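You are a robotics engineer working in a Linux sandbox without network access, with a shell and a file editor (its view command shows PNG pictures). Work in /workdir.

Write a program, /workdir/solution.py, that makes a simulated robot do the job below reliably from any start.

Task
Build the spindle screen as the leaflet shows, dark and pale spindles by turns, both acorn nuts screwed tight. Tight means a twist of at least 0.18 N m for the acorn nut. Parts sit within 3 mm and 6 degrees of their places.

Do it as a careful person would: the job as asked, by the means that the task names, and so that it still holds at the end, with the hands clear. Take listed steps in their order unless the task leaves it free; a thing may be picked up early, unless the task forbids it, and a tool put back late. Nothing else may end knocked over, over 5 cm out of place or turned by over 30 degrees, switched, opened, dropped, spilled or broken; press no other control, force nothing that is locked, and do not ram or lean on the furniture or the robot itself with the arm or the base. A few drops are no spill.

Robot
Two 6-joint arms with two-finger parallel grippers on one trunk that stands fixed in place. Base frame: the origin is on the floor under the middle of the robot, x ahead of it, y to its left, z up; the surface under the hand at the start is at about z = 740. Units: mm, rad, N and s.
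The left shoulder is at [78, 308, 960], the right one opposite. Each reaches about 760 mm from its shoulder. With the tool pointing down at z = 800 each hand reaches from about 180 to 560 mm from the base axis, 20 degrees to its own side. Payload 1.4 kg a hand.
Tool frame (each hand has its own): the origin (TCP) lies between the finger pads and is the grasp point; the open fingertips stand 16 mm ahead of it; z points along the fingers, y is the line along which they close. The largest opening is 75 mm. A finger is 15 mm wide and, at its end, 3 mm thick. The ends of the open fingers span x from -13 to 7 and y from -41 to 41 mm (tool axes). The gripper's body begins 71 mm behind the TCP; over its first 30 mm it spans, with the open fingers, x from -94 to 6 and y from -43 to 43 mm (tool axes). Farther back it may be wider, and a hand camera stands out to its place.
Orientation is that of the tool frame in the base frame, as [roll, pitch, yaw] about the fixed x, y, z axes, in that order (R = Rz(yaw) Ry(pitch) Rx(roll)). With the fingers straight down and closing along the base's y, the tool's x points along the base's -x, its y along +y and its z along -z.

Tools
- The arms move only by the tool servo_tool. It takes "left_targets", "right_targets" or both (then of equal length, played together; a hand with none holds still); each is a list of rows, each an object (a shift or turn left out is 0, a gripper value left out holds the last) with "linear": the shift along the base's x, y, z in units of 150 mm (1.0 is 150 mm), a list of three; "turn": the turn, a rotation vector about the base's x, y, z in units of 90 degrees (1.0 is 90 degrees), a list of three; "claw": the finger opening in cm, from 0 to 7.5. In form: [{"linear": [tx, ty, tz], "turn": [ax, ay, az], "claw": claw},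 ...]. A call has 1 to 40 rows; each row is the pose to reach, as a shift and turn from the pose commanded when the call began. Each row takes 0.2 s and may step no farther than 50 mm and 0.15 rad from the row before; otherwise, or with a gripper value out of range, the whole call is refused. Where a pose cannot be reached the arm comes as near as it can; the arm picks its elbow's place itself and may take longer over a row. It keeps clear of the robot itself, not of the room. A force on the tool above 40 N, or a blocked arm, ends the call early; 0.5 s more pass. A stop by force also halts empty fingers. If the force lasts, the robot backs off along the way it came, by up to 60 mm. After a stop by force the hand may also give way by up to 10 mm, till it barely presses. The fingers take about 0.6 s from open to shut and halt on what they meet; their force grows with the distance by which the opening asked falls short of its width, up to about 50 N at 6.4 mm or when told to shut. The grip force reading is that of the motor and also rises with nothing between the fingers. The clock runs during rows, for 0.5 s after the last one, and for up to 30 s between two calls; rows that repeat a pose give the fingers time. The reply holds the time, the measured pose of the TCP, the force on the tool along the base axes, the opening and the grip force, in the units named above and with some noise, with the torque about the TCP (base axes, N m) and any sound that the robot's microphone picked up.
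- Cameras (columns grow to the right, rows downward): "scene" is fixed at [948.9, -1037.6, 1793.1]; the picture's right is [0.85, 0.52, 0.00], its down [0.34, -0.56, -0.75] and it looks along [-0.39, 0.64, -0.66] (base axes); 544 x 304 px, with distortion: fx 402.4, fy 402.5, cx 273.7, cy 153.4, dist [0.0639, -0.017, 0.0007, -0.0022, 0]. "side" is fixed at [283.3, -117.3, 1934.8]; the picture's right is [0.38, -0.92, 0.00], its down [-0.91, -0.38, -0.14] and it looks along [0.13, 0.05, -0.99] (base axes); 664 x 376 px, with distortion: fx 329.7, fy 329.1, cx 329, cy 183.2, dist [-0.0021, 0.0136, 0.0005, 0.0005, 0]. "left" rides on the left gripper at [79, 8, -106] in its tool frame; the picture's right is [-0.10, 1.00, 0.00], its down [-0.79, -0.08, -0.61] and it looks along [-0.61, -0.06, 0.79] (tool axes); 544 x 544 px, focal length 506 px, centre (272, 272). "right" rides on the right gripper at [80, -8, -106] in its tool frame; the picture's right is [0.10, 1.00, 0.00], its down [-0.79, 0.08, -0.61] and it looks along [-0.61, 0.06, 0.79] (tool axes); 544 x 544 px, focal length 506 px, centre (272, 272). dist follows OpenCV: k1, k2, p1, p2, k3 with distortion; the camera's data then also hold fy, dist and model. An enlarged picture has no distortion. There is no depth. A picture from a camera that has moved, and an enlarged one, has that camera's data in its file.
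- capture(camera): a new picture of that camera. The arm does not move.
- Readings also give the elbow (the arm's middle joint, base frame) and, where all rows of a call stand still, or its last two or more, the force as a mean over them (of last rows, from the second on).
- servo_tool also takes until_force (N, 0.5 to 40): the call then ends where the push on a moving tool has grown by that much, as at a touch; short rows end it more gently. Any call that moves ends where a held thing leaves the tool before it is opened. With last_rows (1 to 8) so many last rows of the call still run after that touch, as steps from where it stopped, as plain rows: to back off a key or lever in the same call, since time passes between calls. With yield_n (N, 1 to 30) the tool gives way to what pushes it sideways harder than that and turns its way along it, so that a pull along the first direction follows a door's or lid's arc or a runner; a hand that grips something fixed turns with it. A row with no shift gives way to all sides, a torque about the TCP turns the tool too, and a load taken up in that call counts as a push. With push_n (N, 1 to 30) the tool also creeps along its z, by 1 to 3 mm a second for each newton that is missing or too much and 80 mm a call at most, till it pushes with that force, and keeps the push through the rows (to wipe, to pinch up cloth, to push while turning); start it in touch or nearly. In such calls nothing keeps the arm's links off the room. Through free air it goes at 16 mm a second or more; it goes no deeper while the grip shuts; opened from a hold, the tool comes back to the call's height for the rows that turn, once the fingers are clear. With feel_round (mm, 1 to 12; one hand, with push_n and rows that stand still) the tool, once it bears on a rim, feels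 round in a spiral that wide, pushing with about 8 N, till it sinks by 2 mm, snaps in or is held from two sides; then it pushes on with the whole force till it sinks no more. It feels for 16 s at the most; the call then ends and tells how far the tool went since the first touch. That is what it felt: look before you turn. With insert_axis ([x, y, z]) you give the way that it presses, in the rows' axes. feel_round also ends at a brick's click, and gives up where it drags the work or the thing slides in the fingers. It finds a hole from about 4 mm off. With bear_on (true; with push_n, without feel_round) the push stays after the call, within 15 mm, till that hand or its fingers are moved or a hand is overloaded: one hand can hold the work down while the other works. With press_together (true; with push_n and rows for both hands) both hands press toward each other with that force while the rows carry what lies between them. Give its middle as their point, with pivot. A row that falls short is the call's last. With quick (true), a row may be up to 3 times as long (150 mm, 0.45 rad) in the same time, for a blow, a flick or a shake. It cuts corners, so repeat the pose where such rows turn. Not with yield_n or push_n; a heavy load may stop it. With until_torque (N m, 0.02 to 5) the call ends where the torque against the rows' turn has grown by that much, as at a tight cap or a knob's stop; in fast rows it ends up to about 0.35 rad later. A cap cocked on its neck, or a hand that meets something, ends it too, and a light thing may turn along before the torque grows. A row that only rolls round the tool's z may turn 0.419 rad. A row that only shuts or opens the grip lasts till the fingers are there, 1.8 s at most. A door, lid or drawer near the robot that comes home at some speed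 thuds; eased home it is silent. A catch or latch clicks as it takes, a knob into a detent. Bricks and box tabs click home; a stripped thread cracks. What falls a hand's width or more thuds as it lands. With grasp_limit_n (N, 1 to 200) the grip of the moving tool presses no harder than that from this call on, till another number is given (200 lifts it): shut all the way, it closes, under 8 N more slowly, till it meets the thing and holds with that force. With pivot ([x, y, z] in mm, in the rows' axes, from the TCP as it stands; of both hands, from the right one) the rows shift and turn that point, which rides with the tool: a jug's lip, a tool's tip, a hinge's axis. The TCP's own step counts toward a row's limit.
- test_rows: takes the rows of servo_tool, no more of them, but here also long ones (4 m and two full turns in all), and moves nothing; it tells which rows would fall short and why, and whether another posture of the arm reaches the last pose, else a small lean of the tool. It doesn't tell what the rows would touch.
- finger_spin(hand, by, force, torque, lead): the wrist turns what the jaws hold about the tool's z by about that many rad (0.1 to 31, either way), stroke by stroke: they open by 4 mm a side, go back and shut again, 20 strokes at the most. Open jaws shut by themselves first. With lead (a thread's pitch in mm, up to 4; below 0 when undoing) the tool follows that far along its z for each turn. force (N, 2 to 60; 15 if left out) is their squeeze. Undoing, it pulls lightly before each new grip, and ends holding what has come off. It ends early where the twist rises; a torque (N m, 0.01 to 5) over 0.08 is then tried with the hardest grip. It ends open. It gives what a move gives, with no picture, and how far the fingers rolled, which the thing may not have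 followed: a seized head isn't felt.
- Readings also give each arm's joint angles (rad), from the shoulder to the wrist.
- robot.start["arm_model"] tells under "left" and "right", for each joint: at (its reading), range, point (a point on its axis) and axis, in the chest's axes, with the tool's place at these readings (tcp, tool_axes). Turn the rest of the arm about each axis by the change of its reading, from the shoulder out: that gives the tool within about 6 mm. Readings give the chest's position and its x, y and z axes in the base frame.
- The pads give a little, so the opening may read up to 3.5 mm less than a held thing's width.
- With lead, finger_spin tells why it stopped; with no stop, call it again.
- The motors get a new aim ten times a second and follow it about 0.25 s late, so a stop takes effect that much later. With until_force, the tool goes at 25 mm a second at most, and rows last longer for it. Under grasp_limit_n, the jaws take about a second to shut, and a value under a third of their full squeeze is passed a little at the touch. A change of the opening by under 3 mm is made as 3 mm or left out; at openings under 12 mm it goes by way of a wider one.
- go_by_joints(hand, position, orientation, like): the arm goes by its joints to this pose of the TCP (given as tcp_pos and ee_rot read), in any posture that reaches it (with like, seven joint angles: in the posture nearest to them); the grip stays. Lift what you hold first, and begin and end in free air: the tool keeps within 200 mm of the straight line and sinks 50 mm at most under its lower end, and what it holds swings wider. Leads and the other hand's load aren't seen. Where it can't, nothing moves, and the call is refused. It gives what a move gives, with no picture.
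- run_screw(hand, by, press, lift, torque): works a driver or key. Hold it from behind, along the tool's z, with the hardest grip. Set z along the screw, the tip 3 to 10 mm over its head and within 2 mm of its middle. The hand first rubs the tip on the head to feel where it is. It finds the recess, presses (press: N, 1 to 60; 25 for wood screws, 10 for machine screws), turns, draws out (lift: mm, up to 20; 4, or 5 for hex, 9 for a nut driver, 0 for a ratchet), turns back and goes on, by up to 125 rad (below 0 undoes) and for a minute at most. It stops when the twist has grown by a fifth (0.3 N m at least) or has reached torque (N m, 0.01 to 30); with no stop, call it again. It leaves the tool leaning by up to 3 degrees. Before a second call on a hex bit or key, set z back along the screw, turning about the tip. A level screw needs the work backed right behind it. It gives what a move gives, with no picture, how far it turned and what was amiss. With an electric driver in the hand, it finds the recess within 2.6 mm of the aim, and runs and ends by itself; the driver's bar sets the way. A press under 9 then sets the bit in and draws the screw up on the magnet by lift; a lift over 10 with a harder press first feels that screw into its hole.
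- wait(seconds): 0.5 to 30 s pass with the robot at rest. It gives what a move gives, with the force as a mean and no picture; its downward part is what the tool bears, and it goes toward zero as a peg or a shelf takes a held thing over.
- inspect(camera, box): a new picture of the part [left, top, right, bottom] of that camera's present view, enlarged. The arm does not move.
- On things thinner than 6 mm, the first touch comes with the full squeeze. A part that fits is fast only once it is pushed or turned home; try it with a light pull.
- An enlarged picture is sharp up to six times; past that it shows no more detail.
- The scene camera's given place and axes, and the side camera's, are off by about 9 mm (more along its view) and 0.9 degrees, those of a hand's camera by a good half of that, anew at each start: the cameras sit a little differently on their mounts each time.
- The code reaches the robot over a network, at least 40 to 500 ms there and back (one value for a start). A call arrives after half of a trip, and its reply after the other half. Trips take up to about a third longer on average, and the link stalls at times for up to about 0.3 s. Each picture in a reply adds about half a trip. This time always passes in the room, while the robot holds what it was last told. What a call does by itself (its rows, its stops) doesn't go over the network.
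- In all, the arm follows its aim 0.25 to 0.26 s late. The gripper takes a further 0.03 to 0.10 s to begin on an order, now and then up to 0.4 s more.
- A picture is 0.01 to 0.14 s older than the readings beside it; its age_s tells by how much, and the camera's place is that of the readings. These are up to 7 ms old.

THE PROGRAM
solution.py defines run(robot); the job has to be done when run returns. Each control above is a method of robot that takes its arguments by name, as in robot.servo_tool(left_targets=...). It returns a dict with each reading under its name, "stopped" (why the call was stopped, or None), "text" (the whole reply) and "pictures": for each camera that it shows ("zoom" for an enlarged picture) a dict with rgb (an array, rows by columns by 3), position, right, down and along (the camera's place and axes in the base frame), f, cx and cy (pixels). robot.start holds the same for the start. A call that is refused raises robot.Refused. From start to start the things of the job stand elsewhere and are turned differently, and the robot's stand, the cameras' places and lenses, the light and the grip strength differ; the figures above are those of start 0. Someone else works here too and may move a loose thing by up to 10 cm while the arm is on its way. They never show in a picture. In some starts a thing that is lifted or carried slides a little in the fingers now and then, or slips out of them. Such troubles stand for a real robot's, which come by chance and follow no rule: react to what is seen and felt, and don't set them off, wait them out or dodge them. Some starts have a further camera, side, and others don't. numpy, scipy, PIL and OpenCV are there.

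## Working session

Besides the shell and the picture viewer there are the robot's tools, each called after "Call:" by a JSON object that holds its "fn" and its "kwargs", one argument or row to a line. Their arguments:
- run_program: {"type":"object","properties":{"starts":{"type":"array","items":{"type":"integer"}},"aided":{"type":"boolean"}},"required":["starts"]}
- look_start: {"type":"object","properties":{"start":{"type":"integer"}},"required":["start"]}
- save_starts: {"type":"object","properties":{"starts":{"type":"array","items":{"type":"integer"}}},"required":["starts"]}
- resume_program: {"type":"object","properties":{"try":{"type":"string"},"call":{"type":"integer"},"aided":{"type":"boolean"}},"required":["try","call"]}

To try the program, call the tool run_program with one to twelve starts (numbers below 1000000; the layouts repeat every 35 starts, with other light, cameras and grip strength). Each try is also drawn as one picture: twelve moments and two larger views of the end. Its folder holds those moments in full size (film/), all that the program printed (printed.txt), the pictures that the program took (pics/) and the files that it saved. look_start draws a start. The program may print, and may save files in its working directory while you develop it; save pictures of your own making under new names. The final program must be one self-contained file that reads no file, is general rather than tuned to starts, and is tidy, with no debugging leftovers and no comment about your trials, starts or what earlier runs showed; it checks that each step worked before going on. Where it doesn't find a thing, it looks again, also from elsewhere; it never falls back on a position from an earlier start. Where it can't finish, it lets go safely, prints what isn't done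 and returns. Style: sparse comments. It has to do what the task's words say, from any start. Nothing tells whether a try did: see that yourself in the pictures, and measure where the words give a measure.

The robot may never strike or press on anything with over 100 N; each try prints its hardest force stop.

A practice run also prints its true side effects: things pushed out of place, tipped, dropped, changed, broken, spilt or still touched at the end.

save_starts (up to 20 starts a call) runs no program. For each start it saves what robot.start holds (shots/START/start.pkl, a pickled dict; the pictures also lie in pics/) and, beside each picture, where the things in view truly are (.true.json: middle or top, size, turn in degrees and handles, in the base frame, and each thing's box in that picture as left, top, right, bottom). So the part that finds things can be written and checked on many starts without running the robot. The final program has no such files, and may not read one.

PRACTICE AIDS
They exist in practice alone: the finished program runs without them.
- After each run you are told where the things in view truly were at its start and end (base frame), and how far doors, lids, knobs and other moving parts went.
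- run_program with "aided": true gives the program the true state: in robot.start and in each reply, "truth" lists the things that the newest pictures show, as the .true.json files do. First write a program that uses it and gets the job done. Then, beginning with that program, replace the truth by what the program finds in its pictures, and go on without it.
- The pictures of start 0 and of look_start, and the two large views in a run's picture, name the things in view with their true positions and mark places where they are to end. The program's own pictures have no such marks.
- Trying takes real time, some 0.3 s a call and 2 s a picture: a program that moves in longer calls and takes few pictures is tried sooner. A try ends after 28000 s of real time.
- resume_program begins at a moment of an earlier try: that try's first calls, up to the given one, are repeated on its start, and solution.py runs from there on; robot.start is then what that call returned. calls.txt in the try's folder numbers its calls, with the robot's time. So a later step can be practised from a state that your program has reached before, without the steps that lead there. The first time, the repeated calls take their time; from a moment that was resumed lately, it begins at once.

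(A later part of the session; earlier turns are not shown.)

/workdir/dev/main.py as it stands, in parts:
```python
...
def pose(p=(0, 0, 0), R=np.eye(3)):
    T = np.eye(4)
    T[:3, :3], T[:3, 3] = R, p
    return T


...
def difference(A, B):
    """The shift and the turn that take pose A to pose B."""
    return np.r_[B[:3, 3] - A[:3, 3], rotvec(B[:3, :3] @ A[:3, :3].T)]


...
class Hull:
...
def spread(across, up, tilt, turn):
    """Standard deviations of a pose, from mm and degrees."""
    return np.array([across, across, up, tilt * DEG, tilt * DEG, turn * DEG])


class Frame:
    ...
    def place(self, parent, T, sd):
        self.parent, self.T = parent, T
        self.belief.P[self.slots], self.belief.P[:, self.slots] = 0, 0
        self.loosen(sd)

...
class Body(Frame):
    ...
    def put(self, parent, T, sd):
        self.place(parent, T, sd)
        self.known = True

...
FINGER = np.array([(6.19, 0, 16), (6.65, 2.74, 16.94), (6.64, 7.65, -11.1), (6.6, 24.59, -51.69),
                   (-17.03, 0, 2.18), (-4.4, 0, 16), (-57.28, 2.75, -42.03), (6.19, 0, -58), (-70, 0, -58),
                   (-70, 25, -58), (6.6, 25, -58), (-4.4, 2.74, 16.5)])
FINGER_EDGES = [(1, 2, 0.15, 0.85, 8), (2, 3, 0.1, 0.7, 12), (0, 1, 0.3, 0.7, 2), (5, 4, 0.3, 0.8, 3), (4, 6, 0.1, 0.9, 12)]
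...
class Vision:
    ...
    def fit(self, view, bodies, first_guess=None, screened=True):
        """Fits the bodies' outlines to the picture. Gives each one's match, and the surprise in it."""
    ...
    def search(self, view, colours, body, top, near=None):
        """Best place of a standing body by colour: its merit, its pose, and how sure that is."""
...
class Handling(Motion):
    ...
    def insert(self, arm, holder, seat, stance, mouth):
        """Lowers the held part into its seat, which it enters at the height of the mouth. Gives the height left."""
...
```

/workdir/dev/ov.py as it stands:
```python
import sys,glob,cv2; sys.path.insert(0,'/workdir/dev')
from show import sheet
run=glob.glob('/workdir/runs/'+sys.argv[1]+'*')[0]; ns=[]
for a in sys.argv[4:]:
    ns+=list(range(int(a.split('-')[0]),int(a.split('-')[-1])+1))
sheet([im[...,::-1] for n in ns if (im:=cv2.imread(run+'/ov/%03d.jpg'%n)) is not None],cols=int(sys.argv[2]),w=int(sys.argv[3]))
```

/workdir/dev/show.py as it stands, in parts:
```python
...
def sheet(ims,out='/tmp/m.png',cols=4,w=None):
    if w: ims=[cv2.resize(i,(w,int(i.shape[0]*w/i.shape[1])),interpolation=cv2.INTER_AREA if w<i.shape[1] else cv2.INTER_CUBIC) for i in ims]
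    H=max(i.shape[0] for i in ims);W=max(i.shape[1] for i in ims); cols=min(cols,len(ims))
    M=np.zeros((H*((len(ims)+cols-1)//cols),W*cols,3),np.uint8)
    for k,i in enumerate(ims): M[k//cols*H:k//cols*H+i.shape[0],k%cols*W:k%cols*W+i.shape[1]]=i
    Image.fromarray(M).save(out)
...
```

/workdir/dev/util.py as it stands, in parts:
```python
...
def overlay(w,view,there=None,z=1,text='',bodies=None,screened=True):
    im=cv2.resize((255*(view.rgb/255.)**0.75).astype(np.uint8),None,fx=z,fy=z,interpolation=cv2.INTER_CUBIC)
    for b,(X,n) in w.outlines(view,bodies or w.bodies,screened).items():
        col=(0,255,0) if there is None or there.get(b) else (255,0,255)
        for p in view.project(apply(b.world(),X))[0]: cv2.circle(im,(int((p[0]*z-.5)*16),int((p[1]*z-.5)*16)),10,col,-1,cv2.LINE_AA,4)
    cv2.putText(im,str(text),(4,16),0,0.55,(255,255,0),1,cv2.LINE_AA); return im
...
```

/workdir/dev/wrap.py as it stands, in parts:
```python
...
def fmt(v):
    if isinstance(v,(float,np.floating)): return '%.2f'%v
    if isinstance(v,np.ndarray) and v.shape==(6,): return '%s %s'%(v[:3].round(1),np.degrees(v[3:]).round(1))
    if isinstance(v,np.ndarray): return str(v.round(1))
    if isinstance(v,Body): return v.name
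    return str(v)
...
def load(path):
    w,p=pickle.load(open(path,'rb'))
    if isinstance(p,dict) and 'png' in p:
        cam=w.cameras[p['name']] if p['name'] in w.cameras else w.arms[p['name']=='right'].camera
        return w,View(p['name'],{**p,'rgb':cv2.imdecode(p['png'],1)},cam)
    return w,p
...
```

```bash
cd /workdir; cat > /tmp/c.py <<'E'
import sys,glob; sys.path.insert(0,'/workdir/dev')
from wrap import *
np.set_printoptions(linewidth=250,suppress=True,precision=2)
for d in sorted(glob.glob('runs/02[236]_*')):
    cks=sorted(glob.glob(d+'/ck_*.pkl'))
    if not cks: continue
    out=[]
    for ck in (cks[0],cks[-1]):
        w,p=pickle.load(open(ck,'rb'))
        out.append(' '.join('%s%s %s'%(a.name[0],'' if a.calibrated else '!',difference(a.mount,a.camera.T)[:3].round(1)) for a in w.arms))
    print(d[5:],out[0],'|',out[1])
E
python /tmp/c.py; sed -n 1,60p dev/util.py | cut -c1-200
```

```text
022_start1051 l [-8.3 -2.4  9.2] r [-2.7 -1.6  3.2] | l [-7.9 -1.7  9.7] r [-2.4 -1.6  3.7]
022_start1059 l [-0.2  2.2  4.7] r [-3.1  0.8 -2.8] | l [0.  2.2 5.1] r [-2.7  1.5 -2.5]
022_start1060 l [  5.7   0.4 -12.5] r [1.1 3.5 7.1] | l [  5.9  -0.1 -12.7] r [1.6 3.7 7.2]
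022_start1066 l [2.1 2.3 6. ] r [-6.   2.2  4.8] | l [2.1 2.3 6. ] r [-6.   2.2  4.8]
022_start1067 l [ 6.9 -3.9 -4.5] r [ 1.3  5.1 -0.9] | l [ 7.1 -4.2 -4.3] r [ 1.6  6.  -0.8]
022_start1069 l [-5.2  1.4  4.4] r [10.4 -4.9 -4.1] | l [-4.8  0.5  4.6] r [10.4 -4.6 -4.1]
022_start1074 l [-3.2 -2.2  2.7] r [-4.7 -2.6  2.6] | l [-3.  -3.4  2.3] r [-4.7 -3.2  2.7]
022_start1076 l [-3.8 -3.1 -1.2] r [0.1 2.5 1.2] | l [-3.7 -3.3 -1.4] r [0.1 2.6 1.2]
022_start1082 l [-3.6  1.5  4.1] r [2.6 1.9 7.6] | l [-3.1  0.9  3.9] r [2.9 2.1 7.9]
023_start1085 l [-3.5  3.2  4.3] r [ 3.3 -2.2 -6.3] | l [-3.2  2.4  4.2] r [ 3.5 -2.8 -5.9]
023_start1087 l [-11.   -3.3   7.2] r [ 0.6 -3.4  0.8] | l [-10.9  -3.6   7.4] r [ 0.9 -3.2  0.9]
023_start1088 l [3.3 2.2 1.4] r [2.5 3.3 0.9] | l [3.4 2.  1.7] r [2.9 3.6 0.8]
023_start1089 l [ 3.   0.  -5.6] r [ 6.1 -1.3 -9.9] | l [ 2.9 -0.2 -5.3] r [  6.6  -0.6 -10.3]
023_start1090 l [ 0.7 -1.2 -1.6] r [1.  3.5 0. ] | l [ 1.1 -1.5 -1.3] r [1.1 3.9 0.3]
023_start1091 l [16.4  1.9 -9.7] r [ 0.9 -3.6 -0.5] | l [17.   1.2 -9.6] r [ 1.2 -3.4 -0.3]
023_start1092 l [ 3.5  0.5 -7.1] r [ 2.2 -5.5 -7.6] | l [ 3.6  0.7 -6.9] r [ 2.7 -5.  -7.6]
023_start1093 l [-0.8  9.1  0.1] r [-0.2  2.2  0.9] | l [-0.7  9.3  0.4] r [0.  2.6 0.9]
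023_start1096 l [0.1 0.5 5.9] r [-0.4 -1.   1.2] | l [-0.   0.5  5.7] r [-0.4 -1.1  1.4]
023_start1100 l [ 2.6  3.4 -0.3] r [ 6.6  3.4 -7.5] | l [ 2.9  3.4 -0.3] r [ 6.9  3.6 -7.4]
023_start1101 l [ 6.  -0.6 -8.4] r [ 6.1  4.9 -7.7] | l [ 6.  -0.9 -8.2] r [ 6.5  4.8 -7.8]
023_start1118 l [-0.8  1.2 -6.6] r [  6.7   0.2 -12.3] | l [-0.7  1.1 -6.9] r [  6.8   0.8 -12.4]
026_start1124 l [ 0.8 -3.8  2.6] r [ 1.6 -1.3 -6. ] | l [ 1.  -4.2  2.4] r [ 1.8 -1.1 -6. ]
026_start1126 l [-5.3 -5.7  1.4] r [ 3.  -3.1  6.3] | l [-4.8 -6.3  1.5] r [ 3.1 -2.9  6.8]
026_start1131 l [-0.2 -3.   3.2] r [ 8.1  2.9 -1.8] | l [ 0.1 -3.7  3. ] r [ 8.3  3.2 -1.7]
026_start1132 l [ 5.  -3.4  1.7] r [-0.5 -2.1  5.3] | l [ 5.  -3.9  1.6] r [-0.3 -2.1  5.7]
026_start1133 l [-7.4 -0.2 11. ] r [ 1.7 -4.1  7.3] | l [-7.2 -0.2 11.3] r [ 2.1 -4.2  7.9]
026_start1134 l [ 0.8 -0.   0.6] r [5.9 0.5 5.7] | l [ 1.  -0.2  0.7] r [6.3 1.  5.5]
026_start1137 l [-1.  -6.8  6. ] r [-1.2 -2.3 -0.3] | l [-0.8 -6.8  6.2] r [-1.3 -2.1 -0.6]
026_start1138 l [-3.  -4.3 -2.9] r [ 6.2 -3.8  2.3] | l [-2.7 -4.2 -2.8] r [ 6.3 -3.7  2.7]
026_start1140 l [ 3.  -0.8  5.3] r [-2.5 -4.3  1.5] | l [ 3.4 -0.7  5.1] r [-2.3 -4.5  1.9]
026_start1141 l [ 1.4  0.4 14.9] r [-1.4  1.5  1.6] | l [ 1.8  0.  15.3] r [-3.5  0.9  4.3]
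026_start1142 l [ 2.  -0.2 -2.4] r [ 4.1  2.5 -4.8] | l [ 2.3 -0.2 -2.3] r [ 4.4  2.6 -4.5]
026_start1143 l [-3.7 -0.1  8.1] r [-0.5  0.9  2. ] | l [-3.6  0.1  8.3] r [-0.1  1.1  2.1]
import os; os.environ['OMP_NUM_THREADS']='1'; os.environ['OPENBLAS_NUM_THREADS']='1'
import sys,pickle,json,glob,time; sys.path.insert(0,'/workdir/dev')
import main as M; from main import *
from show import sheet,lab,plot
cv2.setNumThreads(1)
np.set_printoptions(precision=2,suppress=True,linewidth=170)
def truth(s):
    import calib
    tr={}
    for f in glob.glob(f'/workdir/shots/{s%35}/pics/*.true.json'):
        for t in json.load(open(f))['things']: tr[(t['name'],tuple(t['centre']))]=t
    T=calib.truth_poses(list(tr.values()))
    return {'plinth':T['screen plinth'],'pierced rail':T['pierced rail'],'inlaid rail':T['inlaid rail'],'dark rack':T['ball spindle'],'pale rack':T['bobbin spindle']}
def undist(p):
    if 'dist' not in p: return p
    K=np.array([[p['f'],0,p['cx']-.5],[0,p['fy'],p['cy']-.5],[0,0,1]]); K2=K.copy(); K2[1,1]=p['f']
    return {**p,'rgb':cv2.undistort(p['rgb'],K,np.array(p['dist']),None,K2)}
def overlay(w,view,there=None,z=1,text='',bodies=None,screened=True):
    im=cv2.resize((255*(view.rgb/255.)**0.75).astype(np.uint8),None,fx=z,fy=z,interpolation=cv2.INTER_CUBIC)
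    for b,(X,n) in w.outlines(view,bodies or w.bodies,screened).items():
        col=(0,255,0) if there is None or there.get(b) else (255,0,255)
        for p in view.project(apply(b.world(),X))[0]: cv2.circle(im,(int((p[0]*z-.5)*16),int((p[1]*z-.5)*16)),10,col,-1,cv2.LINE_AA,4)
    cv2.putText(im,str(text),(4,16),0,0.55,(255,255,0),1,cv2.LINE_AA); return im
def classes(c):
    im=np.zeros(Grid.SHAPE+(3,),np.uint8)
    for k,col in(('table',(40,60,160)),('red',(220,40,40)),('yellow',(230,220,40)),('bright',(255,255,255))): im[c[k]]=col
    return np.ascontiguousarray(im[::-1,::-1])
```

```bash
cd /workdir; cat > /tmp/f.py <<'E'
import sys,glob; sys.path.insert(0,'/workdir/dev')
from wrap import *
def fingers(w,arm):
    hulls = [Hull((FINGER + (0, arm.opening / 2, 0)) * (1, side, 1), FINGER_EDGES) for side in (1, -1)]
    f = Body(w.belief, "fingers", hulls); f.put(arm, pose(), np.zeros(6)); return f
ims=[]
for n in (8,3):
    w,v=load('runs/026_start1141/ov/%03d.pkl'%n); arm=v.camera.parent
    f=fingers(w,arm)
    ims.append(overlay(w,v,None,1.5,'before',[f],False))
    for sd in ((4,4),(3.5,8),(4,12)):
        arm.camera.place(arm,arm.mount,spread(*sd,.5,.5))
        m,s=w.fit(v,[f],screened=False)
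        print(n,sd,m[f],s,fmt(difference(arm.mount,arm.camera.T)),np.sqrt(np.diag(w.belief.P))[arm.camera.slots])
    ims.append(overlay(w,v,None,1.5,'after',[f],False))
sheet(ims,cols=2,w=800)
E
python /tmp/f.py
```

```text
8 (4, 4) (np.float32(0.3359769), 66) 4.928844096260366 [-0.9 -7.9  1.3] [ 0.1 -0.3  0.3] [1.07 0.72 0.42 0.01 0.01 0.  ]
8 (3.5, 8) (np.float32(1.0), 53) 8.820105541960261 [-10.8  -2.1  18.2] [-0.3 -0.1  0.2] [0.75 0.48 0.2  0.   0.01 0.  ]
8 (4, 12) (np.float32(1.0), 53) 4.750540952020367 [-10.8  -2.1  18.3] [-0.3 -0.1  0.2] [0.75 0.48 0.2  0.   0.01 0.  ]
3 (4, 4) (np.float32(0.94709903), 56) 15.266480891070842 [ 1.4  0.  14.9] [ 0.1  0.6 -0.1] [0.7  0.5  0.24 0.   0.   0.  ]
3 (3.5, 8) (np.float32(0.94742775), 56) 11.722970846523607 [ 1.4  0.1 14.9] [ 0.1  0.6 -0.1] [0.69 0.5  0.24 0.   0.   0.  ]
3 (4, 12) (np.float32(0.94789875), 56) 8.643328365893762 [ 1.4  0.  15. ] [ 0.1  0.5 -0.1] [0.69 0.5  0.24 0.   0.   0.  ]
```

View /tmp/m.png

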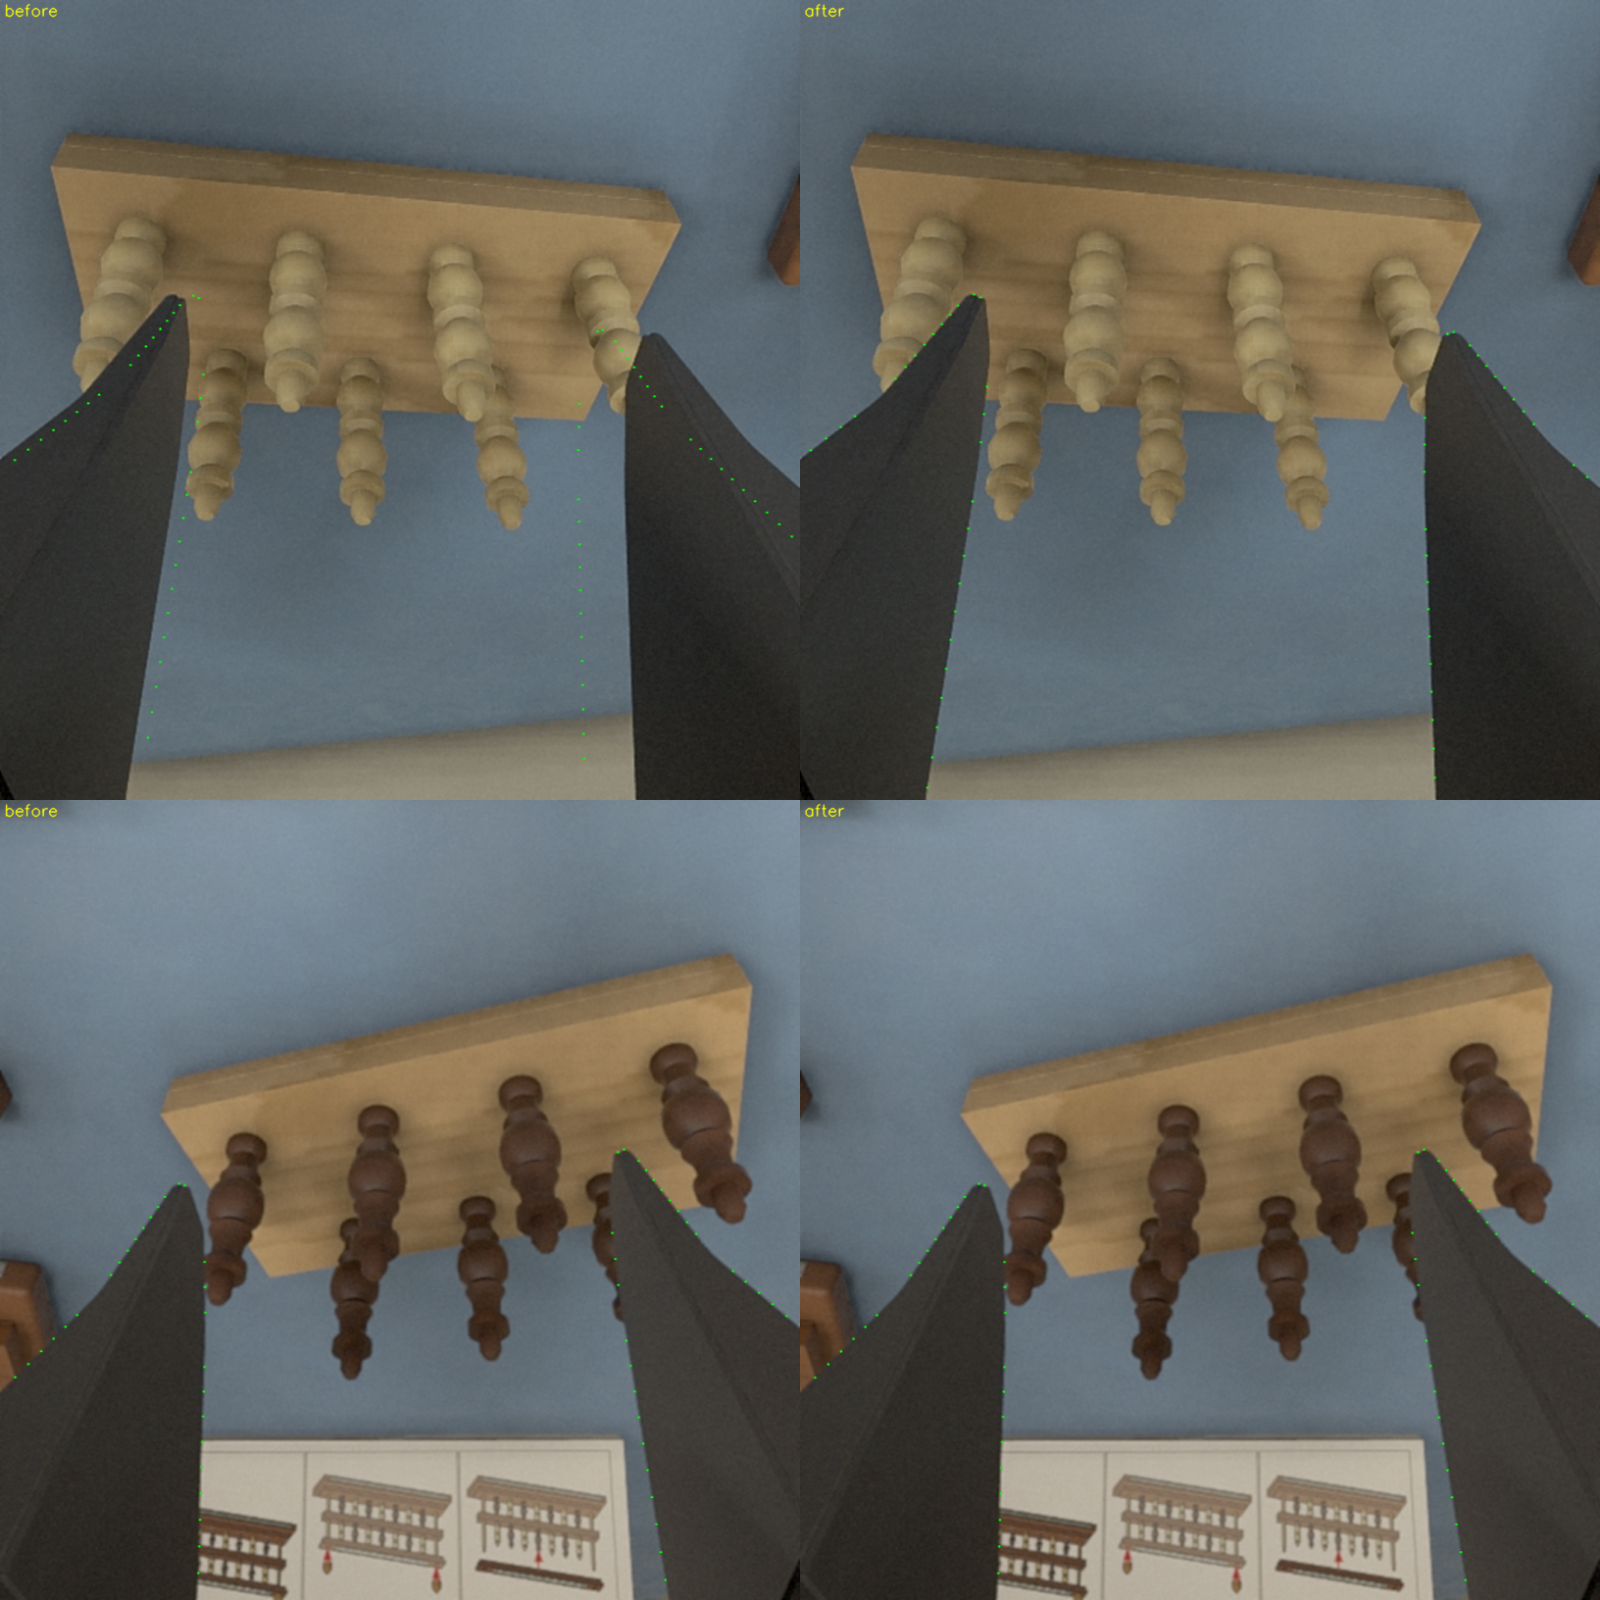

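```bash
cd /workdir; python dev/ov.py 026_start1143 3 620 151 154 157 158 159 160; cp /tmp/m.png /tmp/m1.png; sed -n 715,752p runs/026_start1143/calls.txt | cut -c1-170
```

```text
715 1225.0 s servo_tool
716 1226.0 s servo_tool
717 1227.2 s servo_tool
718 1227.3 s capture
719 1228.7 s servo_tool
720 1229.7 s servo_tool
721 1230.9 s servo_tool
722 1232.0 s servo_tool
723 1233.2 s servo_tool
724 1237.6 s servo_tool
725 1243.1 s servo_tool
726 1244.7 s servo_tool
727 1244.8 s inspect
728 1245.5 s inspect
729 1249.8 s servo_tool
730 1251.0 s servo_tool
731 1251.1 s capture
732 1252.9 s servo_tool
733 1255.4 s servo_tool
734 1255.5 s capture
735 1257.5 s servo_tool
736 1257.6 s capture
737 1259.3 s servo_tool
738 1260.3 s servo_tool
739 1261.3 s servo_tool
740 1262.3 s servo_tool
741 1263.3 s servo_tool
742 1264.3 s servo_tool
743 1265.9 s servo_tool
744 1266.0 s capture
745 1267.4 s servo_tool
746 1268.4 s servo_tool
747 1269.6 s servo_tool
748 1271.7 s servo_tool
749 1273.1 s servo_tool
750 1277.2 s servo_tool
751 1277.3 s inspect
752 1277.8 s inspect
```

View /tmp/m1.png

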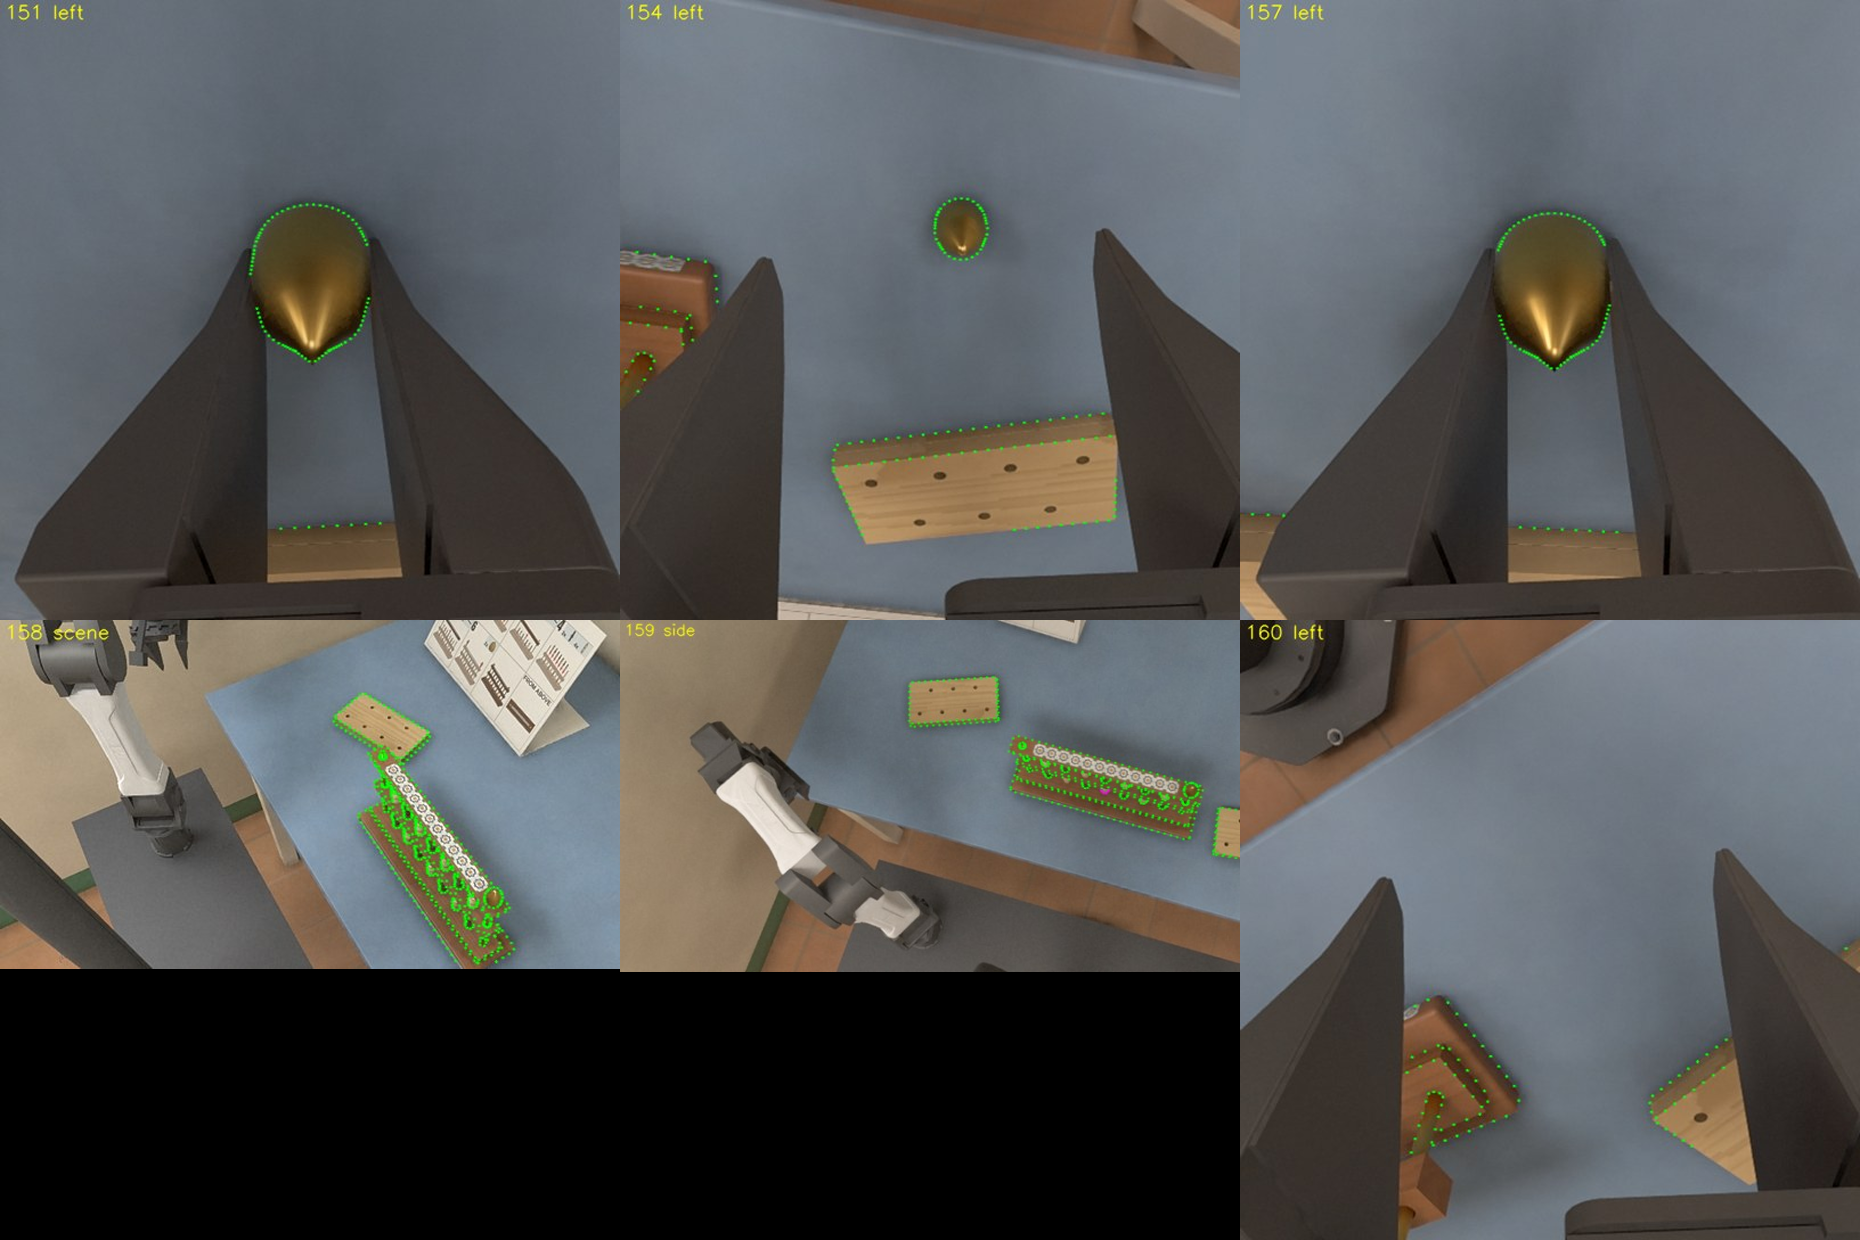

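```bash
cd /workdir; grep -hE 'slipped|left the tool' runs/02[0-6]_*/log.txt | wc -l; for f in runs/02[2-6]_*/log.txt; do grep -B7 -A2 'slipped' $f | grep -E 'opening|lifted|left the tool|slipped|MISSING|SOUND' | sed "s|^|$(echo $f | cut -c6-18) |" | cut -c1-150; done
python - <<'E'
import glob,re,numpy as np
for f in sorted(glob.glob('/workdir/runs/02[236]_*/log.txt')):
    step=''
    for l in open(f):
        if '=====' in l: step=l.split('=====')[1].strip()
        m=re.search(r'in hand \[(.*?)\] \[(.*?)\]',l)
        if m:
            d=np.array(m[1].split(),float); a=np.array(m[2].split(),float)
            if (np.linalg.norm(d)>3.5 or np.linalg.norm(a)>3.5) and '1141' not in f and '1096' not in f: print(f[14:27],step[:28],l.strip()[:90])
E
```

```text
27
022_start1076 [239 440s] opening 25.70 [ 2.1 -0.8  1.8]
022_start1076 [243 444s] lifted [ 0.4 -0.1 23.6] [-0.2 -0.4 -0.2] [ 1.6 -0.9 -3.6] 25.70
022_start1076 [244 446s] !! servo_tool stopped in row 7 (left hand): the held thing left the tool; the commanded pose is now the measured one ["left j
022_start1076 [245 448s] TROUBLE Trouble('the pierced rail slipped out of the fingers') 
022_start1076 [247 456s] MISSING pierced rail [276.4 117.8 828.2]
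023_start1091 [577 1048s] opening 25.90 [-0.3 -3.1  2.1]
023_start1091 [581 1053s] lifted [-0.8  0.9 23.1] [ 0.2 -0.2  0.1] [ 1.7  2.3 -3.8] 25.90
023_start1091 [582 1056s] !! servo_tool stopped in row 10 (right hand): the held thing left the tool; the commanded pose is now the measured one ["rig
023_start1091 [583 1058s] TROUBLE Trouble('the nut slipped out of the fingers') 
023_start1091 [587 1075s] MISSING nut [313.9 221.5 863.2]
026_start1143 [717 1227s] opening 25.30 [-2.2 -1.9  1.7]
026_start1143 [721 1231s] lifted [-0.2 -0.1 23.6] [ 0.1 -0.  -0.1] [-0.5  1.8  3.6] 19.80
026_start1143 [722 1232s] !! servo_tool stopped in row 1 (left hand): the held thing left the tool; the commanded pose is now the measured one ["left 
026_start1143 [723 1233s] TROUBLE Trouble('the nut slipped out of the fingers') 
026_start1143 [726 1245s] MISSING nut [337.6 376.  769.4]
026_start1143 [743 1266s] opening 25.10 [ 0.8 -0.1 -0.3]
026_start1143 [747 1270s] lifted [-0.3 -0.4 24.9] [ 0.  -0.2 -0.1] [ 0.5  0.6 -3.4] 25.10
026_start1143 [748 1272s] !! servo_tool stopped in row 7 (left hand): the held thing left the tool; the commanded pose is now the measured one ["left 
026_start1143 [749 1273s] SOUND ["left joints allow a turn about the tool's z of: [2.443, -1.745]", 'heard: thud']
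026_start1143 [749 1273s] TROUBLE Trouble('the nut slipped out of the fingers') 
026_start1143 [750 1277s] MISSING nut [342.7 378.7 821.4]
023_start1089 7 spindle 4 of the lower row [282 602s] in hand [-1.8 -0.  -3.6] [ 0.   0.5 -0. ] doubt 0.42
023_start1089 19 the second nut [805 1692s] in hand [0.3 0.  0.8] [-2.9  0.5  4.4] doubt 0.33
023_start1089 19 the second nut [810 1699s] in hand [-0.1  0.2 -0. ] [-2.2 -0.1  6.1] doubt 0.44
023_start1091 9 the pierced rail [264 490s] in hand [2.5 0.1 2.6] [ 0.2 -0.3  0.4] doubt 0.82
```

```bash
cd /workdir; for f in runs/0*/log.txt; do n=$(grep -c 'left the tool' $f); [ $n -gt 0 ] && echo $f $n; done; for f in runs/0[01]*/log.txt runs/02[01]*/log.txt; do grep -B4 -A2 'left the tool' $f | grep -E 'opening|lifted|left the tool|slipped|MISSING|SOUND' | sed "s|^|$(echo $f | cut -c6-18) |" | cut -c1-150; done | head -70
```

```text
runs/020_start15/log.txt 3
runs/020_start26/log.txt 1
runs/022_start1076/log.txt 1
runs/023_start1087/log.txt 2
runs/023_start1091/log.txt 1
runs/026_start1133/log.txt 9
runs/026_start1143/log.txt 2
020_start15/l [37 105s] opening 33.60 [-1.6  1.2  0. ]
020_start15/l [41 109s] lifted [ 0.7 -0.9 23.6] [0.1 0.1 0. ] [ 0.  -0.3 -3.8] 33.60
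020_start15/l [42 112s] !! servo_tool stopped in row 6 (left hand): the held thing left the tool; the commanded pose is now the measured one ["left jo
020_start15/l [42 112s] TROUBLE Trouble('the inlaid rail slipped out of the fingers')
020_start15/l [44 119s] MISSING inlaid rail [306.4 176.5 764. ]
020_start15/l [671 1108s] opening 25.50 [-2.4 -0.9  2.8]
020_start15/l [675 1112s] !! servo_tool stopped in row 3 (left hand): the held thing left the tool; the commanded pose is now the measured one ["left 
020_start15/l [675 1112s] TROUBLE Trouble('the nut slipped out of the fingers')
020_start15/l [678 1126s] MISSING nut [434.4 389.7 768.8]
020_start15/l [690 1142s] opening 24.90 [-4.5 -2.8  3. ]
020_start15/l [694 1145s] TROUBLE Trouble('the nut slipped out of the fingers')
020_start15/l [695 1146s] !! servo_tool stopped in row 1 (left hand): the held thing left the tool; the commanded pose is now the measured one ["left 
020_start15/l [696 1151s] MISSING nut [436.  390.6 768.7]
020_start26/l [675 1193s] opening 33.60 [ 1.6 -1.6 -0.5]
020_start26/l [679 1197s] !! servo_tool stopped in row 3 (left hand): the held thing left the tool; the commanded pose is now the measured one ["left 
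020_start26/l [679 1197s] TROUBLE Trouble('the inlaid rail slipped out of the fingers')
020_start26/l [681 1208s] MISSING inlaid rail [297.8  57.1 765.4]
```

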